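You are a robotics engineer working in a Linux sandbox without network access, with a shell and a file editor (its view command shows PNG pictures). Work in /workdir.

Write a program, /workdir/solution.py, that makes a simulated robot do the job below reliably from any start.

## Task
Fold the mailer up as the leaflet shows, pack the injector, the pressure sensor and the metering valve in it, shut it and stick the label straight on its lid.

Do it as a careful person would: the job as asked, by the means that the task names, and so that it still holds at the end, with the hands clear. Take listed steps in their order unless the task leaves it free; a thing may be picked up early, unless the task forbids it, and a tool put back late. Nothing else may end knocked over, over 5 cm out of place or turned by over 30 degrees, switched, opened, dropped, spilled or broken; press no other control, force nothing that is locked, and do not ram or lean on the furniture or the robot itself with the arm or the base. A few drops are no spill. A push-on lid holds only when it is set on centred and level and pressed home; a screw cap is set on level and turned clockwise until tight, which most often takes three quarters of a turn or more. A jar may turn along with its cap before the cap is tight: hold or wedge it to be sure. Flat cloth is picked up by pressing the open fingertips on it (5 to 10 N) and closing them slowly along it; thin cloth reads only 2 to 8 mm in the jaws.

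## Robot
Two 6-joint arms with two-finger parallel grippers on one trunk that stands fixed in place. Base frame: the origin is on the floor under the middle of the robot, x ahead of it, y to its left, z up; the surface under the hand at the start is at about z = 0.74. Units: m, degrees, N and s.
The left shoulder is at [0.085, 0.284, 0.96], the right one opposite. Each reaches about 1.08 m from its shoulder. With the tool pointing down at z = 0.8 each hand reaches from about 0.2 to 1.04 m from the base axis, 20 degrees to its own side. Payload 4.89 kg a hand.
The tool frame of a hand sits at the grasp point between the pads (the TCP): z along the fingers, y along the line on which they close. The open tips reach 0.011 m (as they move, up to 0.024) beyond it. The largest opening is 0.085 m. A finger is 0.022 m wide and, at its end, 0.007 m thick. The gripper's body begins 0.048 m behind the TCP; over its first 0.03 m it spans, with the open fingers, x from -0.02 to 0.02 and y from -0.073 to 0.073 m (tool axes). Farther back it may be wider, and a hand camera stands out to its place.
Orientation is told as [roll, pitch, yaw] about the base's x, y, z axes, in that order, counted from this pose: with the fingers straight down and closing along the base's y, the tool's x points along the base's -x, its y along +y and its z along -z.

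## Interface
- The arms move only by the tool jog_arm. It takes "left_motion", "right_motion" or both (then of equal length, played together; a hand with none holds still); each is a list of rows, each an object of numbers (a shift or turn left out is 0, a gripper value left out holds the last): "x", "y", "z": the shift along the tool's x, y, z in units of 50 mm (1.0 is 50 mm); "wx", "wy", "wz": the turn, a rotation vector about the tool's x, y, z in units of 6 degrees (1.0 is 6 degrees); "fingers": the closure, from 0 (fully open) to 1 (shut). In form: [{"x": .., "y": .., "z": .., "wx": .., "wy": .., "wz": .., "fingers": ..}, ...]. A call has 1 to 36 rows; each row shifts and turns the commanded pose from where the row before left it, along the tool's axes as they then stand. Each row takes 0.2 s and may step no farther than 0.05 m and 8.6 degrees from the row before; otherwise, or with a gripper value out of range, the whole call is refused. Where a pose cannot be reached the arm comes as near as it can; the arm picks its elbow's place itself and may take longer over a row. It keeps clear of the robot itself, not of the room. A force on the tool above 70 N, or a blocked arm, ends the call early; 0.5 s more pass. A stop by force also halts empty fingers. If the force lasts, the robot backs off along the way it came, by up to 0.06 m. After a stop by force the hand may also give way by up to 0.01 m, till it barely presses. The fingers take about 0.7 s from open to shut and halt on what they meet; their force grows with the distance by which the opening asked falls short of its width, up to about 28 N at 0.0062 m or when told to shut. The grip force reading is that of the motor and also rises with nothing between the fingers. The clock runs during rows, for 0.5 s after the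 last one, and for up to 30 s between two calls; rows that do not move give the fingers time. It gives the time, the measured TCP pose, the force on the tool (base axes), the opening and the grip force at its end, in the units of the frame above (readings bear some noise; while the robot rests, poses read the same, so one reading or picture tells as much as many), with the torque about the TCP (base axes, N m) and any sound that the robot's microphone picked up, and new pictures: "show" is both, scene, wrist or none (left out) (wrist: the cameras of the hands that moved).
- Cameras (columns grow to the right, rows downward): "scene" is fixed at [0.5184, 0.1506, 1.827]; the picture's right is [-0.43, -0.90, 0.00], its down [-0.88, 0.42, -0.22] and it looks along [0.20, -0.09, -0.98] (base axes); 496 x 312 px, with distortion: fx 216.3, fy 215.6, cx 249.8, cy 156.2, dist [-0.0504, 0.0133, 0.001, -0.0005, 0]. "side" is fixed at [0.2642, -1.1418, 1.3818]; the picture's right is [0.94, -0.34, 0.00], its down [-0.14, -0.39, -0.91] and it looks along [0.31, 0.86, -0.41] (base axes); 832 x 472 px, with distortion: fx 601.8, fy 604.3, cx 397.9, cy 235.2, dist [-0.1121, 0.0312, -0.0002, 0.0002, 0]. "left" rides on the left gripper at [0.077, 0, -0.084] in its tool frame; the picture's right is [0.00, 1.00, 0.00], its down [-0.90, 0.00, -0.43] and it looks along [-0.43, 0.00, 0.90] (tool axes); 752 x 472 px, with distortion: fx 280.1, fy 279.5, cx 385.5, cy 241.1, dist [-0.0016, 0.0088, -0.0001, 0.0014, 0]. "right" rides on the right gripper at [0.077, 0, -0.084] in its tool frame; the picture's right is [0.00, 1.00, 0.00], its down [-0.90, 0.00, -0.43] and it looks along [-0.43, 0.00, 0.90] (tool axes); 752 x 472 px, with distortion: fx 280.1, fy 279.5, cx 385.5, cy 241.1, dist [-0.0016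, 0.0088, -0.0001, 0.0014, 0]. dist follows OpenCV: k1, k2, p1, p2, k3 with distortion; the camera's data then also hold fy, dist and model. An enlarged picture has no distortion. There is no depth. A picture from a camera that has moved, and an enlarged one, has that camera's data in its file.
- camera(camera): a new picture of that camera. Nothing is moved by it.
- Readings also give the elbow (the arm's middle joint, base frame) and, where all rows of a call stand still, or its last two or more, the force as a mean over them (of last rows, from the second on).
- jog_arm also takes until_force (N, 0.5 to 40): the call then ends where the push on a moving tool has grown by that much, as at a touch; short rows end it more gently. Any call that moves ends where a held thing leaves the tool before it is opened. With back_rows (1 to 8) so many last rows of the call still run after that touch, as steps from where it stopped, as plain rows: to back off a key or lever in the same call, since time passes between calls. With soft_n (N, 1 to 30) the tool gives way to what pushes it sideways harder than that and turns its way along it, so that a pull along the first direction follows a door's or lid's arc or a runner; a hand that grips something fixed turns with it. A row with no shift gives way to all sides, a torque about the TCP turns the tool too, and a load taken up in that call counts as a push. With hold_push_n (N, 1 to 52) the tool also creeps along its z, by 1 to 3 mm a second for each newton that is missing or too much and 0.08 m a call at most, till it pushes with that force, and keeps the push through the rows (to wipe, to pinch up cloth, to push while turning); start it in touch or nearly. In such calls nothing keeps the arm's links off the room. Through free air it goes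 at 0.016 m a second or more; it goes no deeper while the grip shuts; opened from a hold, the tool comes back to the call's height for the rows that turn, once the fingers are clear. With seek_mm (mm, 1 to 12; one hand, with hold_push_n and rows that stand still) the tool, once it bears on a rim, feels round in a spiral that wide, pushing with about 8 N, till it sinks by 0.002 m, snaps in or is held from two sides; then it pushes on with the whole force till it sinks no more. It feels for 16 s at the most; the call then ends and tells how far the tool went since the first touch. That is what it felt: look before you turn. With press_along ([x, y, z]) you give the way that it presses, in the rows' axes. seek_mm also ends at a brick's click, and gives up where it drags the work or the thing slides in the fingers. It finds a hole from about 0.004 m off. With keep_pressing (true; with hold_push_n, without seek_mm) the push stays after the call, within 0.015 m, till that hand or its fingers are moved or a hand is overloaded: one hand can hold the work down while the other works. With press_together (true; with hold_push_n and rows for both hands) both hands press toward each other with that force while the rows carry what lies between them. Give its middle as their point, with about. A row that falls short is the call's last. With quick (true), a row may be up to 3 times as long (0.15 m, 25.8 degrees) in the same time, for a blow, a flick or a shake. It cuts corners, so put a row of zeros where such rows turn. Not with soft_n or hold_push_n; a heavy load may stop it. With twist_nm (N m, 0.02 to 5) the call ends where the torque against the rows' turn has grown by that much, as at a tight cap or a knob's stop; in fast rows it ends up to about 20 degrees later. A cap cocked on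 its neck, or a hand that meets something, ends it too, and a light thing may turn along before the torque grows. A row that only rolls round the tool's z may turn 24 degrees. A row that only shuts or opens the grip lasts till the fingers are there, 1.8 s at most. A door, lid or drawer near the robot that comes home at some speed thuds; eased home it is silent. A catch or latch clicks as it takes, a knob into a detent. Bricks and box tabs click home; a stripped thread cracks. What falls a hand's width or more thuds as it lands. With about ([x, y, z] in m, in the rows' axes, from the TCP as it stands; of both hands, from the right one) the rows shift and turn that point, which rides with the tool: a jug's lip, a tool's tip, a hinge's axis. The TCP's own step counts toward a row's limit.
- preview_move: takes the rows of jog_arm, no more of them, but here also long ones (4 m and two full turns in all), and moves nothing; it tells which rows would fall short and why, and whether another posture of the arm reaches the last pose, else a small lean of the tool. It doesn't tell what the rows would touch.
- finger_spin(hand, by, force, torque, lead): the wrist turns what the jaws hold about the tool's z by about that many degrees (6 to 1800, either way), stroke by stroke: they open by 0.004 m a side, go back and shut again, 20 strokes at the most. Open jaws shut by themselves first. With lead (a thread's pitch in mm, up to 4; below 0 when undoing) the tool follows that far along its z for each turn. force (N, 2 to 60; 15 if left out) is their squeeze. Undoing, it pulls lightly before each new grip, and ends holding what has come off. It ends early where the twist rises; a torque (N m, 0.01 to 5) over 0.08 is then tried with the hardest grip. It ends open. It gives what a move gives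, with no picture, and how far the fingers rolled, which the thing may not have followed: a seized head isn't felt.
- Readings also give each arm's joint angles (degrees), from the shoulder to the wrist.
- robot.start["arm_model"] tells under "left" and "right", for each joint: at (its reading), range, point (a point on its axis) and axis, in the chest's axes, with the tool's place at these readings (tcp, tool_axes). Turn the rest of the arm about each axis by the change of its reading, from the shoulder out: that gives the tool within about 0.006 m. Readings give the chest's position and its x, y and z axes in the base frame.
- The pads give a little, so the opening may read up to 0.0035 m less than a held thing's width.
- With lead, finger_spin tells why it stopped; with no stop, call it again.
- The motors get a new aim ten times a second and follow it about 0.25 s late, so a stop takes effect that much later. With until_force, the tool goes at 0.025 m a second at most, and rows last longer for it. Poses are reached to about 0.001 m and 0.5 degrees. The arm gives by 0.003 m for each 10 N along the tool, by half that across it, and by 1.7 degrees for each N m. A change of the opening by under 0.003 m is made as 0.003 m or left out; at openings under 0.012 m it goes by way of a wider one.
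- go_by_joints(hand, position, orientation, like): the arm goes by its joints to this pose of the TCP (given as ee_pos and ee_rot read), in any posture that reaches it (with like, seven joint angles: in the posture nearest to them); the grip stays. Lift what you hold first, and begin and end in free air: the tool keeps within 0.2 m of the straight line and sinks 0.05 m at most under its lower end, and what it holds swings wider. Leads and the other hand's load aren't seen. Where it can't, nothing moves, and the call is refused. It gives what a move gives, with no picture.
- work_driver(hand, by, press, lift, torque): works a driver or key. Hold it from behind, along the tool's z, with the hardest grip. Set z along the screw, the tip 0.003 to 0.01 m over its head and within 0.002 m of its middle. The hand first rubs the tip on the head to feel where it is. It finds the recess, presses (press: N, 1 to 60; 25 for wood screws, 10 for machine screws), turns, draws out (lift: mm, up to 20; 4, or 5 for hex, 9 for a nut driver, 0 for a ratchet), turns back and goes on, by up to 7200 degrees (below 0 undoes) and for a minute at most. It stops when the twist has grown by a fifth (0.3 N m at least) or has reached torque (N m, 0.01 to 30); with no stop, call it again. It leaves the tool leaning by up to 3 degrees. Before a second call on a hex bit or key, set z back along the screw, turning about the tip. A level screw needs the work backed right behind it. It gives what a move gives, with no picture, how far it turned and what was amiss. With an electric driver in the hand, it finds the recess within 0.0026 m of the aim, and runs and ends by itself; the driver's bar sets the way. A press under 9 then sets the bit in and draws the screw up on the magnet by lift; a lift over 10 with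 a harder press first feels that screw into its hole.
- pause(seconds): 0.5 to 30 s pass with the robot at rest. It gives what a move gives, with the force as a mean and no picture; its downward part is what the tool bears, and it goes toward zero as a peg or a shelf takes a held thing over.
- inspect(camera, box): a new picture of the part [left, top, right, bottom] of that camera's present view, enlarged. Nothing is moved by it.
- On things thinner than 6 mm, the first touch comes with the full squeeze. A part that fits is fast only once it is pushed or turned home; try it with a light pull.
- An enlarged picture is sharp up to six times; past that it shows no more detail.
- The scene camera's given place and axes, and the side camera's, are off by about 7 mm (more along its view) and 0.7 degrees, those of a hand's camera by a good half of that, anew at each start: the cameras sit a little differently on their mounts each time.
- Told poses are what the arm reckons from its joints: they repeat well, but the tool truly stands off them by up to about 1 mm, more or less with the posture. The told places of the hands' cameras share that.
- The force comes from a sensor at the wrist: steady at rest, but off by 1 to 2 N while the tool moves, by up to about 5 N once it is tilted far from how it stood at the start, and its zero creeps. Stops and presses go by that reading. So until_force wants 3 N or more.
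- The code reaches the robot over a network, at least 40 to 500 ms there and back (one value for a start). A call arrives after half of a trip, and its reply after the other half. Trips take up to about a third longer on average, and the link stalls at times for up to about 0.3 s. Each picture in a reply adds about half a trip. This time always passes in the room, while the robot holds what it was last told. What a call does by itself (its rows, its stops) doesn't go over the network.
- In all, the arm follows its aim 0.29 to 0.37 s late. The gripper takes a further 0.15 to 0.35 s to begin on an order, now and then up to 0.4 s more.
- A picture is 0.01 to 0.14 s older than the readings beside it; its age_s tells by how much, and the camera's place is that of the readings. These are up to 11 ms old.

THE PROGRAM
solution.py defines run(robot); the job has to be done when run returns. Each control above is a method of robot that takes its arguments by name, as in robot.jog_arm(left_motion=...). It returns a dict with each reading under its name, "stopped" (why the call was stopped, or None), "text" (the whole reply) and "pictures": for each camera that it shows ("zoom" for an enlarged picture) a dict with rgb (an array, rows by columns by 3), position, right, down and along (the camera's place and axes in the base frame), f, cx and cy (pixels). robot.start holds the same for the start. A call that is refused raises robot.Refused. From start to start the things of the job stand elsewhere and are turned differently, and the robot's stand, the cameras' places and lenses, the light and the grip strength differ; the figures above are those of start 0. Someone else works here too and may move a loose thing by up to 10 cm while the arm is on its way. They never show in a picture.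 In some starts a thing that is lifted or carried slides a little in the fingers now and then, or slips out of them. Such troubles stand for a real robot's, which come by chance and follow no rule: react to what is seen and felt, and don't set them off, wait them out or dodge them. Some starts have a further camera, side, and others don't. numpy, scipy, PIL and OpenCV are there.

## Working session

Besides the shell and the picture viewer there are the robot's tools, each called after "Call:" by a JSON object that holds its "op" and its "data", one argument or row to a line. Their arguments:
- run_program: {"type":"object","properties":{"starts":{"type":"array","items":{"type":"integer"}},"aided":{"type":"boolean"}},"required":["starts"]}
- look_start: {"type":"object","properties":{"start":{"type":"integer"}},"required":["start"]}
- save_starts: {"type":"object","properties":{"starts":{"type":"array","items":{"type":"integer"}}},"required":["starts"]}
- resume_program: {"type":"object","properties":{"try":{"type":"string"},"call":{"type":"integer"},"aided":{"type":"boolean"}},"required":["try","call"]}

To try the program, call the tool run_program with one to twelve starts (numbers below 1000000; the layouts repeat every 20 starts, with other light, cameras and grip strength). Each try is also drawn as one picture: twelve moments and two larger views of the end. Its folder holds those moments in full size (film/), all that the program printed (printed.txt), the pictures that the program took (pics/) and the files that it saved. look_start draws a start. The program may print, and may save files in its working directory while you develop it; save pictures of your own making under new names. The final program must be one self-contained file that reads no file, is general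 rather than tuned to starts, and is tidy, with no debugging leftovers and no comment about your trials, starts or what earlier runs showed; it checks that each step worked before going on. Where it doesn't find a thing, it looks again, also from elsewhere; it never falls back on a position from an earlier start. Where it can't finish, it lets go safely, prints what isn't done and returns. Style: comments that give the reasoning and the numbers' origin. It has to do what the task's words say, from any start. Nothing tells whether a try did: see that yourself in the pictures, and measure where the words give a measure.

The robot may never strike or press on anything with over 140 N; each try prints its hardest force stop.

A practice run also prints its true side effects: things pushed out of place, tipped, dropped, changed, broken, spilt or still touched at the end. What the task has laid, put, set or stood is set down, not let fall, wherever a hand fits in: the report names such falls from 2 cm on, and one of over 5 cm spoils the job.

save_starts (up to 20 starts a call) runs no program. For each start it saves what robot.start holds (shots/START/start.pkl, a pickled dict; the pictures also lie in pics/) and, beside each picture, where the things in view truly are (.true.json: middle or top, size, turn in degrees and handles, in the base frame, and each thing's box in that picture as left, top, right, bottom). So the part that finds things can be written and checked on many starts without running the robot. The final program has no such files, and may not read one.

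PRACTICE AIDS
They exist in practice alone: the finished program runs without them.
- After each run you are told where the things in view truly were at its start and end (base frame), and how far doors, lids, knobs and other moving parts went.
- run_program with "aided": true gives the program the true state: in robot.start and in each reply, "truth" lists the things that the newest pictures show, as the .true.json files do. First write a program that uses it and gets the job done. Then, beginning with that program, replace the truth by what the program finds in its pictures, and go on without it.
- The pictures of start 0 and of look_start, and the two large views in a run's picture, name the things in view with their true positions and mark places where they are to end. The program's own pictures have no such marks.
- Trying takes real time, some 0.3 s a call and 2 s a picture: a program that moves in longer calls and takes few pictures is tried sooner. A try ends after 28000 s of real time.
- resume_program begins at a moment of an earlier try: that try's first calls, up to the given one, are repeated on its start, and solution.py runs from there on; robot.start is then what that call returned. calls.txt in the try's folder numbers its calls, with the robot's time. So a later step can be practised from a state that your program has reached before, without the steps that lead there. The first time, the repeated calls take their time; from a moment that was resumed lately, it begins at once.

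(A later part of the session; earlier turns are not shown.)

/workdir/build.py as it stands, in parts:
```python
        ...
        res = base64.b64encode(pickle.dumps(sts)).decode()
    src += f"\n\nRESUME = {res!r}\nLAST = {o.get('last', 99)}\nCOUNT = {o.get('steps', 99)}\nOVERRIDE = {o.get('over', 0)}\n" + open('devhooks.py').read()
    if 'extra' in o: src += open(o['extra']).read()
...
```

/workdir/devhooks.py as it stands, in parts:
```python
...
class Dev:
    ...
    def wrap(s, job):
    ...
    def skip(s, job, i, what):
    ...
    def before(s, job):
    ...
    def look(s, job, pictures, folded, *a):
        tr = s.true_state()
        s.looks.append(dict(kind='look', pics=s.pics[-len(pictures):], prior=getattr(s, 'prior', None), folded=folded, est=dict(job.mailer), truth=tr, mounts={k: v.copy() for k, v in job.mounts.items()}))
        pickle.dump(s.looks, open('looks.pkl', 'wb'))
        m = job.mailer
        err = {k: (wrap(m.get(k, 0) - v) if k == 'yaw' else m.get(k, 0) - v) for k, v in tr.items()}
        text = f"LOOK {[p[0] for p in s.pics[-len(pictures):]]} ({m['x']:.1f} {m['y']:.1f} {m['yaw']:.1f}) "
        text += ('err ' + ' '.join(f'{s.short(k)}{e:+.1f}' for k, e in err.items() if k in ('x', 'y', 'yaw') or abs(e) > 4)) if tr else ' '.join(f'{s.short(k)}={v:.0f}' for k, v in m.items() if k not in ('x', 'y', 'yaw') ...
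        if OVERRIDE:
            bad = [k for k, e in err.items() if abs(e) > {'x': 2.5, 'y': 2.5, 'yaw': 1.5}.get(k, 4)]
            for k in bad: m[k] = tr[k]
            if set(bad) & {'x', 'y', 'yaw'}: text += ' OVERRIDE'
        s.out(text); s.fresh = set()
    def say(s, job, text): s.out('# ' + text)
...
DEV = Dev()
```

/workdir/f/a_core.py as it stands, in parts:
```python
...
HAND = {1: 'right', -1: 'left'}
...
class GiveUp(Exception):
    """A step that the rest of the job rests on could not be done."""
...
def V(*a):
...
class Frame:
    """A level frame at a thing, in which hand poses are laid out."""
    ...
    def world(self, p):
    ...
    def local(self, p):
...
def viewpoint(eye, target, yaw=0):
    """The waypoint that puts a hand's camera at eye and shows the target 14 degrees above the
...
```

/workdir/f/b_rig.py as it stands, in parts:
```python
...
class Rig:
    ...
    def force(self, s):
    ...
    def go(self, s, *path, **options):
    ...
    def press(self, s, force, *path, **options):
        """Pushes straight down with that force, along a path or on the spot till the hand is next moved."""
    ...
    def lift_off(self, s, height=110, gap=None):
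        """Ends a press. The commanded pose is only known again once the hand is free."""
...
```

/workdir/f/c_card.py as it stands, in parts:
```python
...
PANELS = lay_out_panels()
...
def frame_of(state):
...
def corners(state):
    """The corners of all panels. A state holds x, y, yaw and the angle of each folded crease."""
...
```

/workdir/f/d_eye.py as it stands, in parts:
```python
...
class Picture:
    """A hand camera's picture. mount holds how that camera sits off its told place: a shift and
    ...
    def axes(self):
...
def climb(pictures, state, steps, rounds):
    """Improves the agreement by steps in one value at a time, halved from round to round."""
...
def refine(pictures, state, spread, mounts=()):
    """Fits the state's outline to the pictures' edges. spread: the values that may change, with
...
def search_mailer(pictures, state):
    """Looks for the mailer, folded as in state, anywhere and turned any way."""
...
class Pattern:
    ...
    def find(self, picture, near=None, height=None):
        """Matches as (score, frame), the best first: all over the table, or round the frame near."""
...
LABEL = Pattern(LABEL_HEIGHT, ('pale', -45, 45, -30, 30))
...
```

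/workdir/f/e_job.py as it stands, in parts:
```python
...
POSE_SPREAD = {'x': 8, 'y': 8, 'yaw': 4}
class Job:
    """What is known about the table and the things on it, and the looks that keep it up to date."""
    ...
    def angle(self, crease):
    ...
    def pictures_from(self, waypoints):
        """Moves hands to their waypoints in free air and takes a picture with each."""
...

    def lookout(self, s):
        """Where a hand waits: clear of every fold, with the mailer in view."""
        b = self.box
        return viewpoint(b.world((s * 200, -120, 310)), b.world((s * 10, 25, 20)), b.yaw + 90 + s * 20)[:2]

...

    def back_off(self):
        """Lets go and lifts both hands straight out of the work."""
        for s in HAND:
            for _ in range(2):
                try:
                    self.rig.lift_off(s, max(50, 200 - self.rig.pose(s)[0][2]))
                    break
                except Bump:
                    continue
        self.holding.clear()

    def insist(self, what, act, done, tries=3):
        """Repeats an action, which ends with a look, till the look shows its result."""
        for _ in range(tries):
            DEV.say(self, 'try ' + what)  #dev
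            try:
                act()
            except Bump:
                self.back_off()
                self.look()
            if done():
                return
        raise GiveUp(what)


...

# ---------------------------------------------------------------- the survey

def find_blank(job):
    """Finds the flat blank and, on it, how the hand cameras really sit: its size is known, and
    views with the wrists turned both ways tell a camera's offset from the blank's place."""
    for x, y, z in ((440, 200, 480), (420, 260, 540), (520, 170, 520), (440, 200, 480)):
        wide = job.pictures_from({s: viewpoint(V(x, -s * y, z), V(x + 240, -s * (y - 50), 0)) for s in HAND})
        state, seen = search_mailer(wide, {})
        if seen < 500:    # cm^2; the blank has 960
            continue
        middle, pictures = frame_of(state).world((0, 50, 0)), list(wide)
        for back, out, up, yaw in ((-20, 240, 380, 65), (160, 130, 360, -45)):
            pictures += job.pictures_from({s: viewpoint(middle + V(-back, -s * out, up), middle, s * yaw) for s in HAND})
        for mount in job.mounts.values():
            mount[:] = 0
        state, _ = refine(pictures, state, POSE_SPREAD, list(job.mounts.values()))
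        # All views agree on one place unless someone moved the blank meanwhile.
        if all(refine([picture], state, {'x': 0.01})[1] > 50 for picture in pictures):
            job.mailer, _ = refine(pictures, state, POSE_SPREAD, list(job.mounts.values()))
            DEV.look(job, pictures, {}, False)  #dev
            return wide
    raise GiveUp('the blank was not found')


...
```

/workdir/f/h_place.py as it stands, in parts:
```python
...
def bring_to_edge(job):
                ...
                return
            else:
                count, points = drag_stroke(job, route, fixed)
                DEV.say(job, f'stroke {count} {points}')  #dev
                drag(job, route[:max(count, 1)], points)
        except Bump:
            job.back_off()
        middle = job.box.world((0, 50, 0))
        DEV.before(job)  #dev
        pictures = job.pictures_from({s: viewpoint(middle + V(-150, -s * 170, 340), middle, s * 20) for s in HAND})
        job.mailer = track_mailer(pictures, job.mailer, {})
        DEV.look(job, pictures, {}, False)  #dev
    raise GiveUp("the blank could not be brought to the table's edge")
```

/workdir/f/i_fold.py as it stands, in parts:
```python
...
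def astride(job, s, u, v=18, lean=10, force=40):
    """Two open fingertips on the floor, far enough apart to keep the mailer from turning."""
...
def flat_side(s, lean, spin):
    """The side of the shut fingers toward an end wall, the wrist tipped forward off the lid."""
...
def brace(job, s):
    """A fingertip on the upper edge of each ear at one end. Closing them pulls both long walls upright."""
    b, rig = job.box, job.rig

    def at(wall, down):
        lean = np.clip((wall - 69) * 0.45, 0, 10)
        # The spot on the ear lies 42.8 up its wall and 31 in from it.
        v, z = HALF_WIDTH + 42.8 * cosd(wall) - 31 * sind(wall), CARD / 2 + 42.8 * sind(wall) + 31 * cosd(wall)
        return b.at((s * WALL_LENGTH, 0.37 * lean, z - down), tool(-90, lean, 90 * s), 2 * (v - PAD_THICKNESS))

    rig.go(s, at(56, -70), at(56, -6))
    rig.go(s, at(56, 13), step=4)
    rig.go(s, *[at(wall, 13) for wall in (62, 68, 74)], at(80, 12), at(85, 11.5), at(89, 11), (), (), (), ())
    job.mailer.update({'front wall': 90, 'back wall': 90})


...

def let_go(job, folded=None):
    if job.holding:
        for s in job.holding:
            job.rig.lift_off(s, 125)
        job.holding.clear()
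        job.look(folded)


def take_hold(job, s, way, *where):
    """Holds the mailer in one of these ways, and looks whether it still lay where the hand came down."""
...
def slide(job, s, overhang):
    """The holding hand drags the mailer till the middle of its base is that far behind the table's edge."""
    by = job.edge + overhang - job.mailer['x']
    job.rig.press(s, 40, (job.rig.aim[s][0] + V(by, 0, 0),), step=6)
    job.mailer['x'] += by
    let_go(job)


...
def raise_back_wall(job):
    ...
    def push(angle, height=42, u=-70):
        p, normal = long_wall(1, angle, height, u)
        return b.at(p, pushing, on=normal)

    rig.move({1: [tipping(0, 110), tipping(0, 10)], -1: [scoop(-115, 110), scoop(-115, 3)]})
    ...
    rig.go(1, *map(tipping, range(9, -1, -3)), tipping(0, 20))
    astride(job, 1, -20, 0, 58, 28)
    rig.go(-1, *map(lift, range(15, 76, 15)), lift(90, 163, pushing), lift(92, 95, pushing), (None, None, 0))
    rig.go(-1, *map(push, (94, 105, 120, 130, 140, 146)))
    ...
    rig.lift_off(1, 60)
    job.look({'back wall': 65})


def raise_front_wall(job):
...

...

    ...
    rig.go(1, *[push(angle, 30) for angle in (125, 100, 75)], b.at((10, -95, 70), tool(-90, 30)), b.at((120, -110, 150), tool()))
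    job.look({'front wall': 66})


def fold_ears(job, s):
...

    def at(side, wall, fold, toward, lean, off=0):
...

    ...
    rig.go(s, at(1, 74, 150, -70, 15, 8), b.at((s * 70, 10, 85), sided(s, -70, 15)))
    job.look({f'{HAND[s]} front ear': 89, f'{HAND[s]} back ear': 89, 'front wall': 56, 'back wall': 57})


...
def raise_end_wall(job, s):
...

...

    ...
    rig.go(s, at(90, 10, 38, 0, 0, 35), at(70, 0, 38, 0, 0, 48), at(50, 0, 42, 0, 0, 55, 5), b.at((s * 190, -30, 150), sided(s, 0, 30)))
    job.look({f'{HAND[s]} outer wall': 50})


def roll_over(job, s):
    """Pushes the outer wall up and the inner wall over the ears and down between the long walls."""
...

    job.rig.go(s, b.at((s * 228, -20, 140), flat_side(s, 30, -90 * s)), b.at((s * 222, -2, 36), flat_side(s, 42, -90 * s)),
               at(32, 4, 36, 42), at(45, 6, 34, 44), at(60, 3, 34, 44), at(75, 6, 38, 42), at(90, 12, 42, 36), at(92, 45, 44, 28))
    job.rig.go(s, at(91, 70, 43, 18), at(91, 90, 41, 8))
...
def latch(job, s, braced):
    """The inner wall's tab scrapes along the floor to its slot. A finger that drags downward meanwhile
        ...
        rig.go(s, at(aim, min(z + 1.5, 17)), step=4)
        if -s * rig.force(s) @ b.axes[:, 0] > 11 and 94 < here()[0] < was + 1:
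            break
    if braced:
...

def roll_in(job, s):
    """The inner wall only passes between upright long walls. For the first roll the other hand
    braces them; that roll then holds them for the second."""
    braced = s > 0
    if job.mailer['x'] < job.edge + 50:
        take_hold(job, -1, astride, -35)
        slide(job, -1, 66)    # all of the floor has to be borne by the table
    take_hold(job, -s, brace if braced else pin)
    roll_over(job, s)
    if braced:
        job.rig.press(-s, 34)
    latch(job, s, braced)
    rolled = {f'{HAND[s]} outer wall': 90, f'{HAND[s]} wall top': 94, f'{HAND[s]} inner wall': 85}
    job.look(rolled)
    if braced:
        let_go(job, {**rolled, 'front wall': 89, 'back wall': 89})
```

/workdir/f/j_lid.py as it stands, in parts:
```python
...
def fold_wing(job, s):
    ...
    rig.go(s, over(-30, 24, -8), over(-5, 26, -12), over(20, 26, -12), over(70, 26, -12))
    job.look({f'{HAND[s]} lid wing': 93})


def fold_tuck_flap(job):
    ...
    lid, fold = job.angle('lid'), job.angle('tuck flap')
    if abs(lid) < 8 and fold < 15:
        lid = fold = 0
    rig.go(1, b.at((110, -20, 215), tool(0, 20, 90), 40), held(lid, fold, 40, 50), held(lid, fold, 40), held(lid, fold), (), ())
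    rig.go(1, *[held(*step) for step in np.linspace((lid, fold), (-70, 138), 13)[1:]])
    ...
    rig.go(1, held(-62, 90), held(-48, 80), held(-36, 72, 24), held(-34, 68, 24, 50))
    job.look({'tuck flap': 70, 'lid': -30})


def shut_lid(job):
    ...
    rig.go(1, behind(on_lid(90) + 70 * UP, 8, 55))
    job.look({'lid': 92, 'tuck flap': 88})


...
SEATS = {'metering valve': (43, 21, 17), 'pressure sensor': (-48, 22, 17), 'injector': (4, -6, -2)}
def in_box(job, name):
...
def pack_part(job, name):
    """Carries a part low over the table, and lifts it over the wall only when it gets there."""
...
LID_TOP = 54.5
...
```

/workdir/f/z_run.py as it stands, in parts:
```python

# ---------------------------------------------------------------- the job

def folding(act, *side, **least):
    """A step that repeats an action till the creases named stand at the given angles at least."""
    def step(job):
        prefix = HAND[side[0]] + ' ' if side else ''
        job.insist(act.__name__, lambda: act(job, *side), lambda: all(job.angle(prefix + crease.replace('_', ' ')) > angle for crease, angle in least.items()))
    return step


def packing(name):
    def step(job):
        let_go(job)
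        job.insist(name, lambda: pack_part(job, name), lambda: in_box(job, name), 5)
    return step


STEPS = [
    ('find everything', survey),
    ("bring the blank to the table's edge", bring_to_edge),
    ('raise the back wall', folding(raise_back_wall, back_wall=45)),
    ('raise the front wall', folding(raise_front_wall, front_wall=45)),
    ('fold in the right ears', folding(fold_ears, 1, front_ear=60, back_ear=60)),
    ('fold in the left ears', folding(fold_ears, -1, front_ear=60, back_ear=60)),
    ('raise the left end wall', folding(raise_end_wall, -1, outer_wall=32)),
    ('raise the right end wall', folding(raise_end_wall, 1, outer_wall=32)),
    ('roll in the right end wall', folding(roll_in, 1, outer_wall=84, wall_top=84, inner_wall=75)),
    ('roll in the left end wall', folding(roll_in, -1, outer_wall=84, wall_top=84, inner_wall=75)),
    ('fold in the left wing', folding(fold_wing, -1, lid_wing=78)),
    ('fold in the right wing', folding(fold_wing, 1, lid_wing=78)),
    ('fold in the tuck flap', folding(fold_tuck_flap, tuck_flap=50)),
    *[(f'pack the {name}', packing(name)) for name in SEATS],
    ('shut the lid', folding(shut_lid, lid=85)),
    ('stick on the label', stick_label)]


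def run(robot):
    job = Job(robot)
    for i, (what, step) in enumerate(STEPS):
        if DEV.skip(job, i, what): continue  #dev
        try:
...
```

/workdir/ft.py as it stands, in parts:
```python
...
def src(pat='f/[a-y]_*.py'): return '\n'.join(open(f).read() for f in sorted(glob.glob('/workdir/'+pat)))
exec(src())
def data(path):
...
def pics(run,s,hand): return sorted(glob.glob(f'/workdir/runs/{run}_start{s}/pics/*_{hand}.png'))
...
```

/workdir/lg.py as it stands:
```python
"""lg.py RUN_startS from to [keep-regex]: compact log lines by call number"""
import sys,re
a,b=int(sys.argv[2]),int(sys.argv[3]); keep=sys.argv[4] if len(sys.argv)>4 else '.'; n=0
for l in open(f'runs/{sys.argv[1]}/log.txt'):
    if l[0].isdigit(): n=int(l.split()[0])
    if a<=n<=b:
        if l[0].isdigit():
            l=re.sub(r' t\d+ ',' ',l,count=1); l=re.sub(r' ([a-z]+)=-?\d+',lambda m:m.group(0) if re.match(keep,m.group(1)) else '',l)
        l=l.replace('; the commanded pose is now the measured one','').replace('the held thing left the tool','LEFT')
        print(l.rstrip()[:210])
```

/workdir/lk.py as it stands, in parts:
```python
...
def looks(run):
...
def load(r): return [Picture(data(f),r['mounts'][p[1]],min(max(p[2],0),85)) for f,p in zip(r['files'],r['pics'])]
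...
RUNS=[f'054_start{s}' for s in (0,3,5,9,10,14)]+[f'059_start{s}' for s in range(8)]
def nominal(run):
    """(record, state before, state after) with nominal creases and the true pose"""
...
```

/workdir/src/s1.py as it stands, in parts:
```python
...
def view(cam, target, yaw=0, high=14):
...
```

```bash
cd /workdir && cat > t12.py <<'E'
"""recovery from a displaced prior; is a wrong fit flagged by the count of fitting outline points?"""
from lk import *
import sys, time
rng=np.random.default_rng(int(sys.argv[1])); STEP={'x':8,'y':8,'yaw':3}
R=[]
def fit(P,g):
    c,s=climb(P,g,STEP,3)
    f,n=refine(P,c,{**POSE_SPREAD,**{k:6 for k in PANELS if c.get(k)}})
    tot=sum(len(outline_spots(p,corners(f))) for p in P) if 'outline_spots' in globals() else 0
    return f,n/len(P),s
for run in RUNS[int(sys.argv[1])::2]:
    for r,b,a in nominal(run)[::2]:
        P=load(r); err=lambda st:(np.hypot(st['x']-a['x'],st['y']-a['y']),abs(wrap(st['yaw']-a['yaw'])))
        f0,n0,s0=fit(P,a)
        d=rng.uniform(40,100); th=rng.uniform(0,6.28)
        g={**a,'x':a['x']+d*np.cos(th),'y':a['y']+d*np.sin(th),'yaw':a['yaw']+rng.uniform(-30,30)}
        f,n,s=fit(P,g); t=time.process_time()
        g2,s2=search_mailer(P,a); t=time.process_time()-t; f2,n2,s2=fit(P,g2)
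        R.append((run,r['pics'][0][0],len(P),len([k for k in a if a[k]])-3,n0,s0,*err(f),n,s,*err(f2),n2,s2,t))
pickle.dump(R,open(f'v/t12_{sys.argv[1]}.pkl','wb'))
E
(python3 t12.py 0 & python3 t12.py 1; wait); python3 - <<'E'
import pickle,numpy as np
R=sum([pickle.load(open(f'/workdir/v/t12_{i}.pkl','rb')) for i in (0,1)],[])
A=np.array([r[1:] for r in R],float); np.set_printoptions(precision=1,suppress=True,linewidth=200)
print(len(A),'good n/pic min',np.sort(A[:,3])[:12],'score min',np.sort(A[:,4])[:8],'t',A[:,-1].max())
bad=(A[:,5]>7)|(A[:,6]>2); print('climb failed',bad.sum(),'n',np.sort(A[bad,7]))
bad2=(A[:,9]>7)|(A[:,10]>2); print('search failed',bad2.sum()); print(A[bad2])
E
```

```text
185 good n/pic min [ 99. 104. 113. 119. 120. 122. 123. 124. 125. 125. 127. 127.] score min [172.6 173.  176.  179.6 184.1 278.6 280.9 283.4] t 0.6241139980000021
climb failed 6 n [ 5.5  8.  11.  19.  19.  28. ]
search failed 31
[[ 108.     1.     7.   182.   819.5   64.6   54.1   19.   388.2  122.9   50.1   15.   602.     0.2]
 [ 147.     1.     6.   163.   887.4    0.8    0.8  163.   892.7  115.7   47.5   14.   660.     0.3]
 [ 155.     2.     7.   175.5  874.     0.8    0.5  175.5  871.2  118.    49.    10.   547.9    0.4]
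 [ 118.     1.     7.   172.   846.     3.     0.1  171.   845.8  117.3   47.9   13.   624.6    0.3]
 [ 278.     1.    16.   170.   290.7    2.4    0.5  171.   291.1    2.4  179.5  145.   290.2    0.4]
 [ 308.     2.    16.   167.5  179.6    1.6    0.3  166.5  179.4    1.6  179.7  141.5  179.8    0.4]
 [ 118.     2.     7.   166.5  846.9    0.6    0.7  166.5  846.7  121.5   51.2   11.5  517.1    0.4]
 [ 278.     1.    16.   176.   420.6    1.1    0.1  171.   421.1  137.8  107.9   48.   324.4    0.3]
 [  80.     1.     2.   150.   817.6    0.6    0.7  150.   816.9   77.2   31.6   16.   663.1    0.2]
 [ 122.     1.     7.   172.   798.2    0.5    0.6  173.   798.4  114.    46.4   13.   603.7    0.3]
 [ 200.     1.    13.   134.   468.5    2.7    0.4  138.   468.5   74.    91.5   64.   410.2    0.3]
 [ 313.     2.    16.   169.5  176.     1.     0.6  170.   174.8    1.   179.4  147.   175.2    0.4]
 [ 107.     1.     7.   179.   808.7    1.1    0.1  179.   808.4  118.    50.1   16.   588.7    0.3]
 [ 113.     2.     4.   174.   908.6    0.4    0.4  174.5  909.1  118.2   48.8    8.   561.4    0.3]
 [ 133.     2.     7.   172.   861.1    0.9    0.3  172.   861.1  122.6   51.9   12.5  524.     0.4]
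 [ 110.     2.     4.   169.5  915.8    0.8    0.2  169.   915.6  106.4   44.2    7.5  533.3    0.3]
 [ 130.     2.     7.   165.5  840.6    0.6    0.2  165.   840.9  121.5   49.8   13.5  530.2    0.4]
 [ 130.     1.     7.   181.   812.5    2.4    0.2  181.   811.3  122.9   49.    20.   609.6    0.3]
 [ 168.     1.     7.   167.   805.7    1.6    0.6  167.   805.8   88.7   35.4   12.   589.6    0.3]
 [ 329.     1.    16.   172.   283.4    0.8    0.5  171.   284.7    0.8  179.5  148.   284.1    0.3]
 [ 359.     2.    16.   170.5  172.6   99.3   37.8    5.5 -105.5    0.6  179.6  145.   171.8    0.4]
 [ 109.     2.     4.   172.   924.     0.7    0.3  173.   920.9  113.5   47.5    8.5  563.     0.5]
 [ 129.     2.     7.   173.5  865.2    0.4    0.3  173.   864.7  122.2   50.4   13.   528.7    0.4]
 [ 155.     1.     7.   175.   836.2    1.1    0.6  176.   828.6  122.5   47.9   15.   612.6    0.3]
 [ 233.     1.    13.   130.   486.2    2.     0.5  130.   485.4   74.7   91.2   68.   428.7    0.3]
 [ 346.     2.    16.   152.5  184.1    1.4    0.4  152.   183.     1.4  179.7  133.5  182.6    0.4]
 [  75.     1.     4.   171.   859.6    2.2    0.2  171.   862.8   16.7    5.8   59.   773.7    0.2]
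 [ 105.     1.     7.   172.   849.2    2.2    0.3  172.   857.4   88.4   35.8   16.   645.4    0.3]
 [ 221.     1.    13.   128.   441.5   55.7   59.1   28.   335.3   81.6  125.    13.   344.2    0.3]
 [ 304.     1.    16.   173.   292.2    2.8    0.5  174.   294.     2.8  179.5  151.   291.3    0.3]
 [ 334.     2.    16.   159.   173.     2.4    0.5  159.   172.4    2.4  179.5  133.5  173.1    0.4]]
```

```bash
cd /workdir && cp -r f f_059 && python3 - <<'E'
import re
def sub(path, old, new):
    s=open(path).read(); assert s.count(old)==1,(path,old,s.count(old)); open(path,'w').write(s.replace(old,new))
e='f/e_job.py'
s=open(e).read()
a=s.index("    def lookout(self, s):"); b=s.index("    def back_off(self):")
s=s[:a]+'''    def lookout(self, s, higher=0):
        """Where a hand waits: clear of every fold, with the mailer in view."""
        b = self.box
        return viewpoint(b.world((s * 200, -120, 310 + higher)), b.world((s * 10, 25, 20)), b.yaw + 90 + s * 20)[:2]

    def look(self, *outcomes, view=None):
        """Sees with the free hands where the mailer is. outcomes: the angles at which the creases
        that were worked on may rest, if not as before. Returns whether the first one is seen."""
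        states = [{**self.mailer, **outcome} for outcome in (*outcomes, {})]
        DEV.before(self)  #dev
        for higher in (0, 110, 55):
            pictures = self.pictures_from({s: (view or self.lookout)(s, higher) for s in HAND if s not in self.holding})
            found = track_mailer(pictures, states)
            if found:
                self.mailer = found
                DEV.look(self, pictures, outcomes[0] if outcomes else {})  #dev
                return all(found[crease] == states[0].get(crease) for crease in found if crease in PANELS)
        raise GiveUp('the mailer was lost from sight')

'''+s[b:]
a=s.index("    def insist(self, what"); b=s.index("# ---------------------------------------------------------------- the survey")
s=s[:a]+'''    def insist(self, act, worked, tries=3):
        """Repeats an action till its check is passed."""
        for _ in range(tries):
            DEV.say(self, 'try')  #dev
            try:
                act()
            except Bump as why:  #dev
                DEV.say(self, f'BUMP {why}')  #dev
                self.back_off()  #dev
            except Bump:
                self.back_off()
            if worked():
                return
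        raise GiveUp(f'it failed {tries} times')


def track_mailer(pictures, states):
    """The state that the pictures bear out best, at the place where they show it, or None. A true
    fit has 100 outline points or more on a picture's edges, a false one under 30."""
    for shifts in ([(0, 0)], itertools.product((-70, 0, 70), repeat=2)):    # it may have been moved
        guesses = [{**state, 'x': state['x'] + x, 'y': state['y'] + y} for x, y in shifts for state in states]
        best = max((climb(pictures, guess, {'x': 8, 'y': 8, 'yaw': 3}, 3) for guess in guesses), key=lambda t: t[1])[0]
        # Creases rest within some degrees of their usual angles, which must not shift the place.
        fitted, points = refine(pictures, best, {**POSE_SPREAD, **{crease: 6 for crease in PANELS if best.get(crease)}})
        DEV.fit = points / len(pictures)  #dev
        if points > 80 * len(pictures):
            break
    return {**best, **{key: fitted[key] for key in POSE_SPREAD}} if points > 35 * len(pictures) else None


'''+s[b:]
s=s.replace("DEV.look(job, pictures, {}, False)","DEV.look(job, pictures, {})")
open(e,'w').write(s)

sub('f/h_place.py','''        DEV.before(job)  #dev
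        pictures = job.pictures_from({s: viewpoint(middle + V(-150, -s * 170, 340), middle, s * 20) for s in HAND})
        job.mailer = track_mailer(pictures, job.mailer, {})
        DEV.look(job, pictures, {}, False)  #dev
''','''        job.look(view=lambda s, higher: viewpoint(middle + V(-150, -s * 170, 340 + higher), middle, s * 20))
''')
sub('f/h_place.py','''raise GiveUp("the blank could not be brought to the table's edge")''','''raise GiveUp('it would not come to its place')''')

i='f/i_fold.py'
sub(i,'''    rig.go(s, *[at(wall, 13) for wall in (62, 68, 74)], at(80, 12), at(85, 11.5), at(89, 11), (), (), (), ())
''','''    closing = [at(wall, 13) for wall in (62, 68, 74)] + [at(80, 12), at(85, 11.5), at(89, 11), (), (), (), ()]
    for _ in range(3):    # closing on from where it was stopped would pull the walls past upright
        if not rig.go(s, *closing, carrying=True):
            break
''')
sub(i,'''def let_go(job, folded=None):
    if job.holding:
        for s in job.holding:
            job.rig.lift_off(s, 125)
        job.holding.clear()
        job.look(folded)
''','''def release(job):
    for s in job.holding:
        job.rig.lift_off(s, 125)
    job.holding.clear()


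def let_go(job):
    if job.holding:
        release(job)
        job.look()
''')
sub(i,"    job.rig.press(s, 40, (job.rig.aim[s][0] + V(by, 0, 0),), step=6)\n","    job.rig.go(s, (job.rig.aim[s][0] + V(by, 0, 0),), step=6)\n")
sub(i,"    astride(job, 1, -20, 0, 58, 28)\n","    astride(job, 1, -20, edge + 21, 58, 38)    # far enough behind the edge that the crease gives before the base tips\n")
sub(i,"    job.look({'back wall': 65})\n","")
sub(i,"    job.look({'front wall': 66})\n","")
sub(i,"    job.look({f'{HAND[s]} front ear': 89, f'{HAND[s]} back ear': 89, 'front wall': 56, 'back wall': 57})\n","")
sub(i,"    job.look({f'{HAND[s]} outer wall': 50})\n","")
sub(i,'''    job.rig.go(s, b.at((s * 228, -20, 140), flat_side(s, 30, -90 * s)), b.at((s * 222, -2, 36), flat_side(s, 42, -90 * s)),
               at(32, 4, 36, 42),''','''    beside = lambda u, v, z, lean: b.at((s * u, v, z), flat_side(s, lean, -90 * s))
    # The braced ears may have pushed the left wall down to 10 degrees.
    under = [beside(222, -2, 36, 42)] if s > 0 else [beside(236, 0, 40, 36), beside(236, 2, 10, 36), at(14, 0, 46, 36), at(22, 0, 42, 38)]
    job.rig.go(s, beside(228, -20, 140, 30), *under,
               at(32, 4, 36, 42),''')
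sub(i,'''        if -s * rig.force(s) @ b.axes[:, 0] > 11 and 94 < here()[0] < was + 1:
''','''        push = -s * rig.force(s) @ b.axes[:, 0]
        if here()[0] > 92.5 and (push > 22 or push > 11 and here()[0] < was + 1):
''')
s=open(i).read(); a=s.index("def roll_in(job, s):")
s=s[:a]+'''def roll_in(job, s):
    """The inner wall only passes between upright long walls. For the first roll the other hand
    braces them; that roll then holds them for the second."""
    rolled = job.angle(f'{HAND[s]} outer wall') > 80
    braced = s > 0 and not rolled
    if job.mailer['x'] < job.edge + 50:
        take_hold(job, -1, astride, -35)
        slide(job, -1, 66)    # all of the floor has to be borne by the table
    take_hold(job, -s, brace if braced else pin)
    if not rolled:
        roll_over(job, s)
    if braced:
        job.rig.press(-s, 34)
    latch(job, s, braced)
    if braced:
        release(job)
'''
open(i,'w').write(s)

j='f/j_lid.py'
sub(j,"    job.look({f'{HAND[s]} lid wing': 93})\n","")
sub(j,"    job.look({'tuck flap': 70, 'lid': -30})\n","")
sub(j,"    job.look({'lid': 92, 'tuck flap': 88})\n","")
sub(j,'''    if abs(lid) < 8 and fold < 15:
        lid = fold = 0
''','')

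open('f/z_run.py','w').write('''

# ---------------------------------------------------------------- the job

def fold(act, *outcomes, side=()):
    """A step that repeats an action till the first of its outcomes is seen."""
    return lambda job: job.insist(lambda: act(job, *side), lambda: job.look(*outcomes))


def ears(s):
    stand = lambda front, back: {f'{HAND[s]} front ear': front, f'{HAND[s]} back ear': back, 'front wall': 56, 'back wall': 57}
    return fold(fold_ears, stand(89, 89), stand(89, 0), stand(0, 89), side=[s])


def end_roll(s):
    """A roll may stay in by friction alone; that its tab is in the slot is told by the click."""
    def stand(outer, top, inner):
        walls = 89 if s < 0 or outer == 90 else 62
        return {f'{HAND[s]} outer wall': outer, f'{HAND[s]} wall top': top, f'{HAND[s]} inner wall': inner,
                'front wall': walls, 'back wall': walls}

    def step(job):
        clicks = job.rig.clicks
        for _ in range(3):
            fold(roll_in, stand(90, 94, 85), stand(45, 45, 60), stand(50, 0, 0), stand(20, 0, 0), side=[s])(job)
            if job.rig.clicks > clicks:
                return
        print(f'The {HAND[s]} end wall stays in, but its tab was not heard to click.')
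    return step


def packing(name):
    def step(job):
        release(job)
        job.insist(lambda: pack_part(job, name), lambda: in_box(job, name), 5)
    return step


# In the leaflet's order. The angles are those at which the creases come to rest.
STEPS = [
    ('find everything', survey),
    ("bring the blank to the table's edge", bring_to_edge),
    ('raise the back wall', fold(raise_back_wall, {'back wall': 66}, {'back wall': 20})),
    ('raise the front wall', fold(raise_front_wall, {'front wall': 66}, {'front wall': 20})),
    *[(f'fold in the {HAND[s]} ears', ears(s)) for s in (1, -1)],
    *[(f'raise the {HAND[s]} end wall', fold(raise_end_wall, {f'{HAND[s]} outer wall': 50}, side=[s])) for s in (-1, 1)],
    *[(f'roll in the {HAND[s]} end wall', end_roll(s)) for s in (1, -1)],
    *[(f'fold in the {HAND[s]} wing', fold(fold_wing, {f'{HAND[s]} lid wing': 92}, {f'{HAND[s]} lid wing': 45}, side=[s])) for s in (-1, 1)],
    ('fold in the tuck flap', fold(fold_tuck_flap, {'tuck flap': 70, 'lid': -30}, {'tuck flap': 25, 'lid': -12})),
    *[(f'pack the {name}', packing(name)) for name in SEATS],
    ('shut the lid', fold(shut_lid, {'lid': 92, 'tuck flap': 88}, *[{'lid': lid, 'tuck flap': 70} for lid in (80, 55, 30, 0)])),
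    ('stick on the label', stick_label)]


def run(robot):
    job = Job(robot)
    for i, (what, step) in enumerate(STEPS):
        if DEV.skip(job, i, what): continue  #dev
        try:
            step(job)
        except (GiveUp, Bump, robot.Refused) as why:
            job.back_off()
            print(f'Could not {what}: {why}. Not done: ' + '; '.join(what for what, _ in STEPS[i:]))
            return
    print('Done.')
''')
sub('devhooks.py',"text = f\"LOOK {[p[0] for p in s.pics[-len(pictures):]]} (","text = f\"LOOK {[p[0] for p in s.pics[-len(pictures):]]} n{getattr(s, 'fit', 0):.0f} (")
sub('devhooks.py',"if k in ('x', 'y', 'yaw') or abs(e) > 4))","if k in ('x', 'y', 'yaw') or abs(e) > 7))")
E
cat > t13.py <<'E'
"""replay the outcome decisions on the recorded looks, also on the look before (must say no)"""
from lk import *
import sys, collections
def outcomes(folded):
    k=list(folded); f=folded
    if 'lid' in f and f['lid']>80: return [f]+[{'lid':l,'tuck flap':70} for l in (80,55,30,0)]
    if 'tuck flap' in f: return [f,{'tuck flap':25,'lid':-12}]
    if 'wing' in k[0]: return [f,{k[0]:45}]
    if 'ear' in k[0]: return [f,{**f,k[0]:0},{**f,k[1]:0}]
    if len(k)>=3:
        h=k[0].split()[0]; w=lambda o,t,i:{**f,h+' outer wall':o,h+' wall top':t,h+' inner wall':i,**({'front wall':62,'back wall':62} if 'front wall' in f else {})}
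        return [f,w(45,45,60),w(50,0,0),w(20,0,0)]
    if 'outer' in k[0]: return [f]
    return [f,{k[0]:20}]
M=collections.defaultdict(list); ST={'x':8,'y':8,'yaw':3}
def margin(P,b,outs):
    sc=[climb(P,{**b,**o},ST,3)[1] for o in outs+[{}]]
    rest=[s for s,o in zip(sc[1:],outs[1:]+[{}]) if any(o.get(c,b.get(c,0))!=v for c,v in outs[0].items())]
    if 'inner' in ' '.join(outs[0]) and 'front wall' in outs[0]: rest=rest[:3]
    return round(sc[0]-max(rest))
for run in RUNS[int(sys.argv[1])::2]:
    last=None
    for r,b,a in nominal(run):
        P=load(r)
        if r['folded']:
            o=outcomes(r['folded']); key=list(r['folded'])[0]+str(len(r['folded']))+'_'+str(list(r['folded'].values())[0])
            M[key,'pos'].append(margin(P,b,o))
            if last and not ('inner' in ' '.join(o[0]) and 'front wall' in o[0]): M[key,'neg'].append(margin(last[0],{**b,**{k:last[1][k] for k in ST}},o))
        last=(P,a)
pickle.dump(dict(M),open(f'v/t13_{sys.argv[1]}.pkl','wb'))
E
(python3 t13.py 0 & python3 t13.py 1; wait); python3 - <<'E'
import pickle
A,B=[pickle.load(open(f'/workdir/v/t13_{i}.pkl','rb')) for i in (0,1)]
for k in sorted(set(A)|set(B)): print(k,sorted(A.get(k,[])+B.get(k,[])))
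E
```

```text
('back wall1_65', 'neg') [-183, -183, -180, -180, -180, -180, -179, -179, -178, -178, -177, -175, -170, -163, -69, -68, -67]
('back wall1_65', 'pos') [-144, -143, -142, 105, 114, 114, 117, 117, 117, 119, 119, 119, 120, 121, 121, 121, 121]
('front wall1_66', 'neg') [-165, -165, -165, -163, -163, -162, -161, -160, -158, -156, -155, -154, -147]
('front wall1_66', 'pos') [61, 66, 69, 70, 72, 72, 73, 75, 76, 77, 79, 80, 124]
('left front ear4_89', 'neg') [-53, -46, -43, -42, -41, -41, -41, -40, -39, -38, -38, -35, -35, 13]
('left front ear4_89', 'pos') [8, 13, 13, 13, 14, 15, 15, 15, 16, 17, 19, 19, 21, 22]
('left lid wing1_93', 'neg') [-38, -37, -37, -36, -36, -35, -33]
('left lid wing1_93', 'pos') [3, 6, 6, 6, 8, 8, 11]
('left outer wall1_50', 'neg') [-178, -176, -175, -171, -168, -167, -167, -166, -165, -165, -164, -162, -157]
('left outer wall1_50', 'pos') [85, 87, 91, 93, 96, 98, 99, 101, 101, 102, 103, 104, 104]
('left outer wall3_90', 'neg') [-189, -188, -158, -153, -151, -151, -145, 13, 13]
('left outer wall3_90', 'pos') [13, 13, 13, 17, 18, 20, 22, 24, 25]
('lid2_92', 'neg') [-207, -206, -204, -203, -201, -201, -198]
('lid2_92', 'pos') [17, 18, 18, 18, 19, 19, 20]
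('right front ear4_89', 'neg') [-76, -71, -71, -69, -66, -66, -62, -62, -62, -62, -61, -58, -52, 16]
('right front ear4_89', 'pos') [11, 12, 13, 14, 15, 16, 17, 17, 17, 18, 18, 21, 21, 22]
('right lid wing1_93', 'neg') [-37, -35, -34, -33, -32, -32, -30]
('right lid wing1_93', 'pos') [6, 6, 6, 7, 7, 8, 8]
('right outer wall1_50', 'neg') [-175, -170, -169, -168, -168, -168, -165, -164, -164, -163, -163, -163, -162]
('right outer wall1_50', 'pos') [96, 97, 112, 118, 123, 124, 126, 126, 128, 130, 133, 141, 142]
('right outer wall3_90', 'neg') [-121, -119, -117, -112, -111, -109, -106, -106, -106]
('right outer wall3_90', 'pos') [27, 27, 28, 28, 28, 29, 30, 31, 33]
('right outer wall5_90', 'pos') [104, 114, 116, 118, 122, 122, 122, 127, 131]
('tuck flap2_70', 'neg') [-39, -37, -36, -35, -34, -32, -31]
('tuck flap2_70', 'pos') [18, 19, 22, 23, 24, 26, 27]
```

```bash
cd /workdir && sed -i "s/fold(fold_wing, {f'{HAND\[s\]} lid wing': 92}, {f'{HAND\[s\]} lid wing': 45}, side/fold(fold_wing, {f'{HAND[s]} lid wing': 92}, side/" f/z_run.py && python3 lg.py 059_start0 290 400 'label|lid' | cut -c1-170 | tail -42; ls runs/059_start0/pics | tail -14 | tr '\n' ' '; python3 - <<'E'
import cv2,glob,numpy as np
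rows=[]
for s in (0,2):
    f=sorted(glob.glob(f'/workdir/runs/059_start{s}/pics/*.png'))[-6:-2]
    rows.append(np.hstack([cv2.imread(x)[20:400,130:630] for x in f]))
cv2.imwrite('/workdir/v/lab1.png',np.vstack(rows))
E
```

```text
290 look+5 L[1,0,2]e1g0 R[0,1,1]e3g55 (559 -3 -89 t0)
LOOK [291, 292] (558.9 -3.3 -89.1) err x-0.1 y-0.3 yaw-0.1
293 see_label+4 l[1,-1,2]e1g0 R[-1,0,0]e3g85 lid=92 (559 -3 -89 t0)
PART label 0.67 port 1 [ 639. -403.] -81 truth [0.5 0.9] 0 tilt 0 z 76
295 take_label+3 l[1,0,1]e0g0 R[0,-2,2]e3g30 lid=92 (559 -3 -89 t0)
296 take_label+4 l[1,0,1]e0g0 R[2,-2,4]e3g0 lid=92 (559 -3 -89 t0)
297 take_label+5 l[0,0,2]e0g0 R[0,-2,2]e3g0 lid=92 (559 -3 -89 t0)
298 take_label+6 l[1,0,2]e0g0 R[0,-2,2]e4g0 lid=92 (559 -3 -89 t0)
299 stick_label+8 l[1,0,2]e0g0 R[0,-2,2]e2g0 lid=92 (559 -3 -89 t0)
300 stick_label+9 L[-1,0,-1]e1g85 r[0,-2,2]e2g0 lid=92 (559 -3 -89 t0)
302 stick_label+10 l[0,0,-1]e1g85 R[0,-2,2]e2g0 lid=92 (559 -3 -89 t0)
304 stick_label+12 L[0,0,0]e1g0 r[0,-3,2]e2g0 lid=92 (559 -3 -89 t0)
305 stick_label+13 L[-5,1,18]e8g0 r[0,-2,2]e2g0 lid=92 (559 -3 -89 t0)
306 stick_label+14 l[-5,1,18]e8g0 R[0,-4,4]e2g8 lid=92 (559 -3 -89 t0)
307 stick_label+15 l[-5,1,18]e8g0 R[0,-2,2]e2g8 lid=92 (559 -3 -89 t0)
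308 stick_label+16 l[-5,1,17]e8g0 R[0,1,0]e2g8 lid=92 (559 -3 -89 t0)
309 stick_label+17 L[0,0,0]e0g0 r[0,2,0]e2g8 lid=92 (559 -3 -89 t0)
310 stick_label+19 L[0,0,1]e0g0 r[0,1,1]e2g8 lid=92 (559 -3 -89 t0)
311 stick_label+19 L[0,0,0]e1g0 r[0,1,1]e2g8 lid=92 (559 -3 -89 t0)
312 stick_label+19 L[1,0,1]e0g0 r[0,2,0]e2g8 lid=92 (559 -3 -89 t0)
313 stick_label+20 L[1,0,1]e1g0 r[0,1,0]e2g8 lid=92 (559 -3 -89 t0)
314 stick_label+21 L[0,0,0]e1g85 r[0,1,1]e2g8 lid=92 (559 -3 -89 t0)
PART label 0.98 port 1 [560. -25.] -89 truth [-1.3 -0.2] 0 tilt 3 z 54
316 look+5 L[0,0,2]e1g85 R[0,1,0]e2g8 (559 -3 -89 t0)
LOOK [317, 318] (559.0 -3.8 -89.0) err x-0.0 y-0.8 yaw-0.0
337_left.json 337_left.png 339_right.json 339_right.png 346_left.json 346_left.png 348_left.json 348_left.png 362_left.json 362_left.png 364_right.json 364_right.png 365_left.json 365_left.png 
```

View /workdir/v/lab1.png

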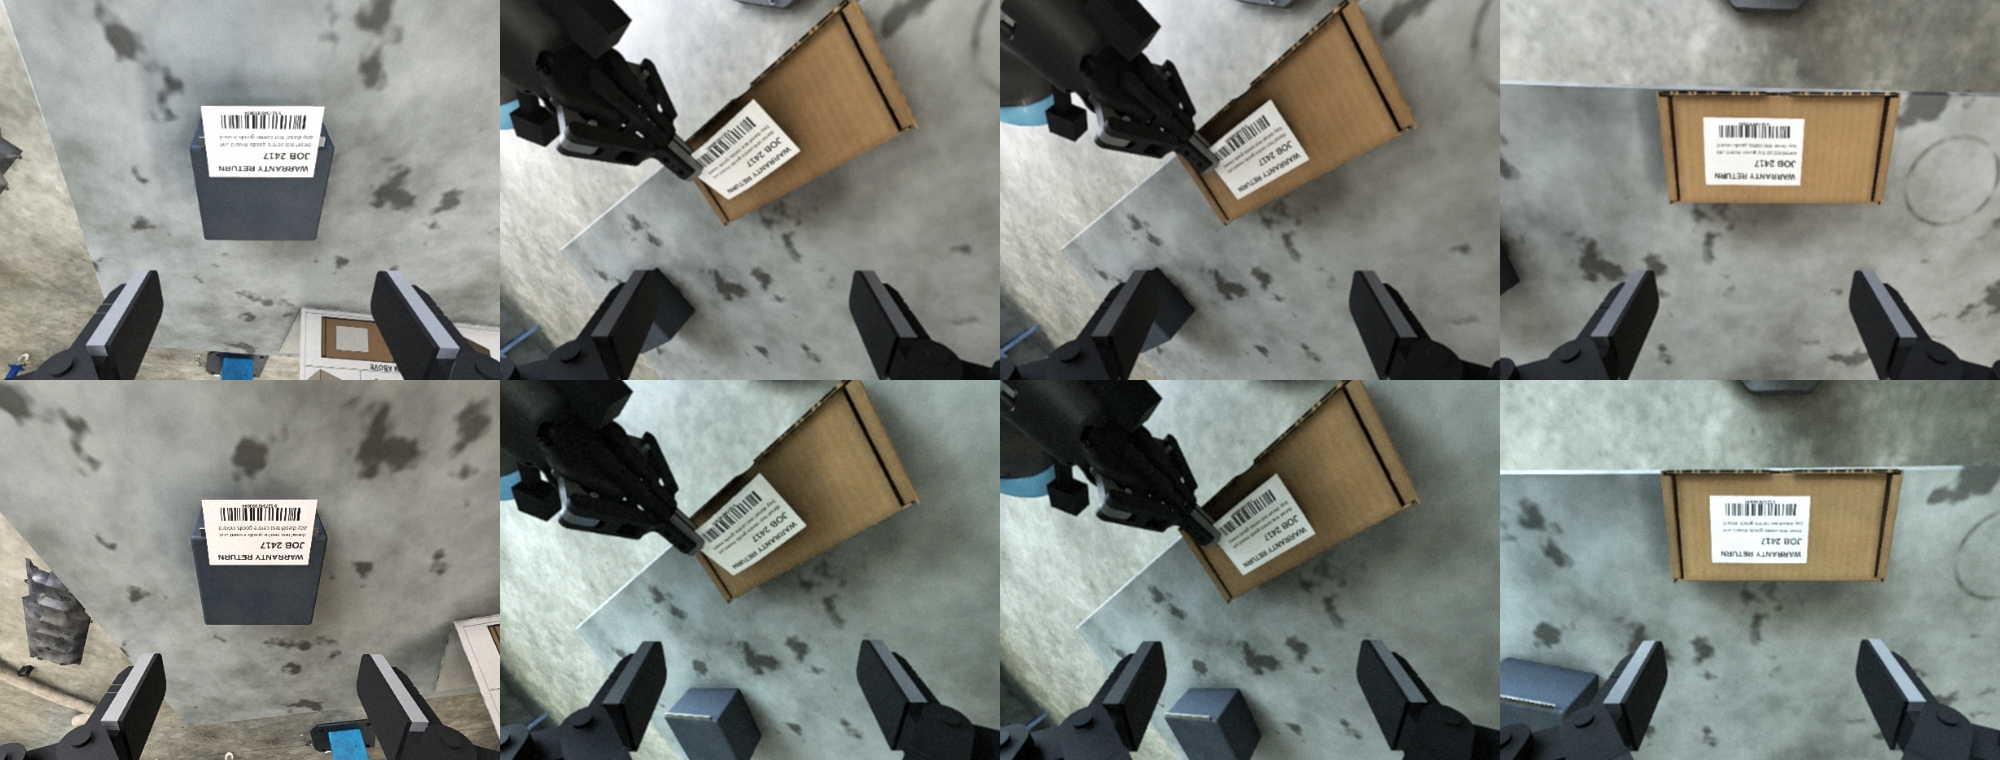

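```bash
cd /workdir && cat > t14.py <<'E'
from lk import *
for run in ['054_start10','054_start14']+[f'059_start{s}' for s in (0,1,2,5,7)]:
    L,byn=looks(run); ns=sorted(byn)[-5:-2]; st=nominal(run)[-1][2]; b=frame_of(st); spot=Frame(*b.world((20,0,0))[:2],b.yaw,LID_TOP); out=run
    for n,h in zip(ns,(25,4,0)):
        f,r=byn[n]; p=Picture(data(f),r['mounts'][-1],85); t=r['truth'].get('label')
        sc,fr=LABEL.find(p,spot,LID_TOP+h)[0]
        m=track_mailer([p],[st]); 
        out+=f" | {sc:.2f} {spot.local(fr.origin)[:2].round(1)} {wrap(fr.yaw-b.yaw):.1f}"
        if t: out+=f" T{spot.local(V(*t['centre'])*1000-V(0,0,740)).round()} {wrap(t['yaw']-b.yaw):.1f} t{t['tilt']}"
        out+=f" box {b.local(frame_of(m).origin)[:2].round(1)} {wrap(m['yaw']-b.yaw):.1f} n{DEV.fit:.0f}" if m else ' nobox'
    print(out)
E
sed -i 's/^exec(src())/class _D:\n    def __getattr__(s,k): return lambda *a,**kw: None\nDEV=_D()\nexec(src())/' ft.py; python3 t14.py
```

```text
054_start10 | 0.73 [-1. -3.] 2.5 T[-0. -4. 26.] 4.0 t31 box [-0.3  0.9] 0.6 n128 | 0.92 [-1.   1.5] 0.5 T[-1.  1.  8.] 0.0 t11 box [-0.3  0.9] 0.6 n136 | 0.98 [-1.   1.5] -0.5 T[ 0.  0. -0.] 0.0 t3 box [-0.5  0.1] 0.4 n179
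054_start14 | 0.72 [-2.6 -3. ] 3.5 T[-1. -4. 26.] 4.0 t31 box [-1.2  0.4] -0.0 n143 | 0.93 [-2.  1.] 1.5 T[-1.  1.  8.] 0.0 t10 box [-0.5  0.4] -0.0 n149 | 1.00 [-1.5  1.5] 0.5 T[-1. -0. -0.] 0.0 t3 box [0.1 0.9] -0.0 n200
059_start0 | 0.69 [ 1.9 -5. ] 4.5 T[ 2. -4. 25.] 4.0 t31 box [2.  0.2] 0.3 n134 | 0.92 [2.5 1.5] 0.5 T[1. 1. 8.] 0.0 t10 box [1.9 0.5] 0.3 n145 | 0.98 [2.5 1. ] -0.5 T[ 1.  1. -0.] 0.0 t3 box [ 0.8 -0.7] 0.1 n177
059_start1 | 0.72 [ 0.1 -4. ] 3.0 T[ 1. -4. 26.] 3.0 t31 box [ 0.7 -0.2] 0.7 n146 | 0.92 [0.5 0. ] 1.0 T[-0.  1.  8.] 0.0 t10 box [ 0.7 -0.2] 0.6 n150 | 0.99 [ 0.5 -0.5] -0.5 T[ 1.  0. -0.] 0.0 t3 box [-0.2 -1.4] 0.4 n185
059_start2 | 0.72 [-3. -5.] 4.0 T[-1. -3. 26.] 3.0 t31 box [-0.8  0.3] -0.4 n132 | 0.92 [-3.  1.] 0.0 T[-1.  2.  8.] -1.0 t10 box [-0.7  0.3] -0.4 n144 | 0.97 [-1.5  0. ] -1.0 T[-1.  1. -0.] -1.0 t3 box [-0.1 -0.9] -0.5 n190
059_start5 | 0.69 [-0.5 -5. ] 2.5 T[-0. -5. 26.] 4.0 t31 box [-0.9  0.4] -0.0 n137 | 0.91 [ 0.5 -1. ] 1.0 T[0. 0. 8.] 0.0 t11 box [-1.   0.4] -0.1 n146 | 0.99 [-0.  -1.5] -0.5 T[-0. -1. -0.] -1.0 t3 box [-0.1 -0.2] -0.2 n198
059_start7 | 0.65 [-0.2 -4.5] 3.0 T[ 2. -4. 26.] 4.0 t31 box [-1.2 -0.3] -0.1 n126 | 0.91 [-0.  -0.5] 1.0 T[0. 0. 8.] 0.0 t10 box [-1.4 -0.2] -0.1 n136 | 1.00 [ 0.5 -0.5] -0.5 T[ 1.  0. -0.] -1.0 t3 box [-0.7 -1.1] -0.1 n173
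```

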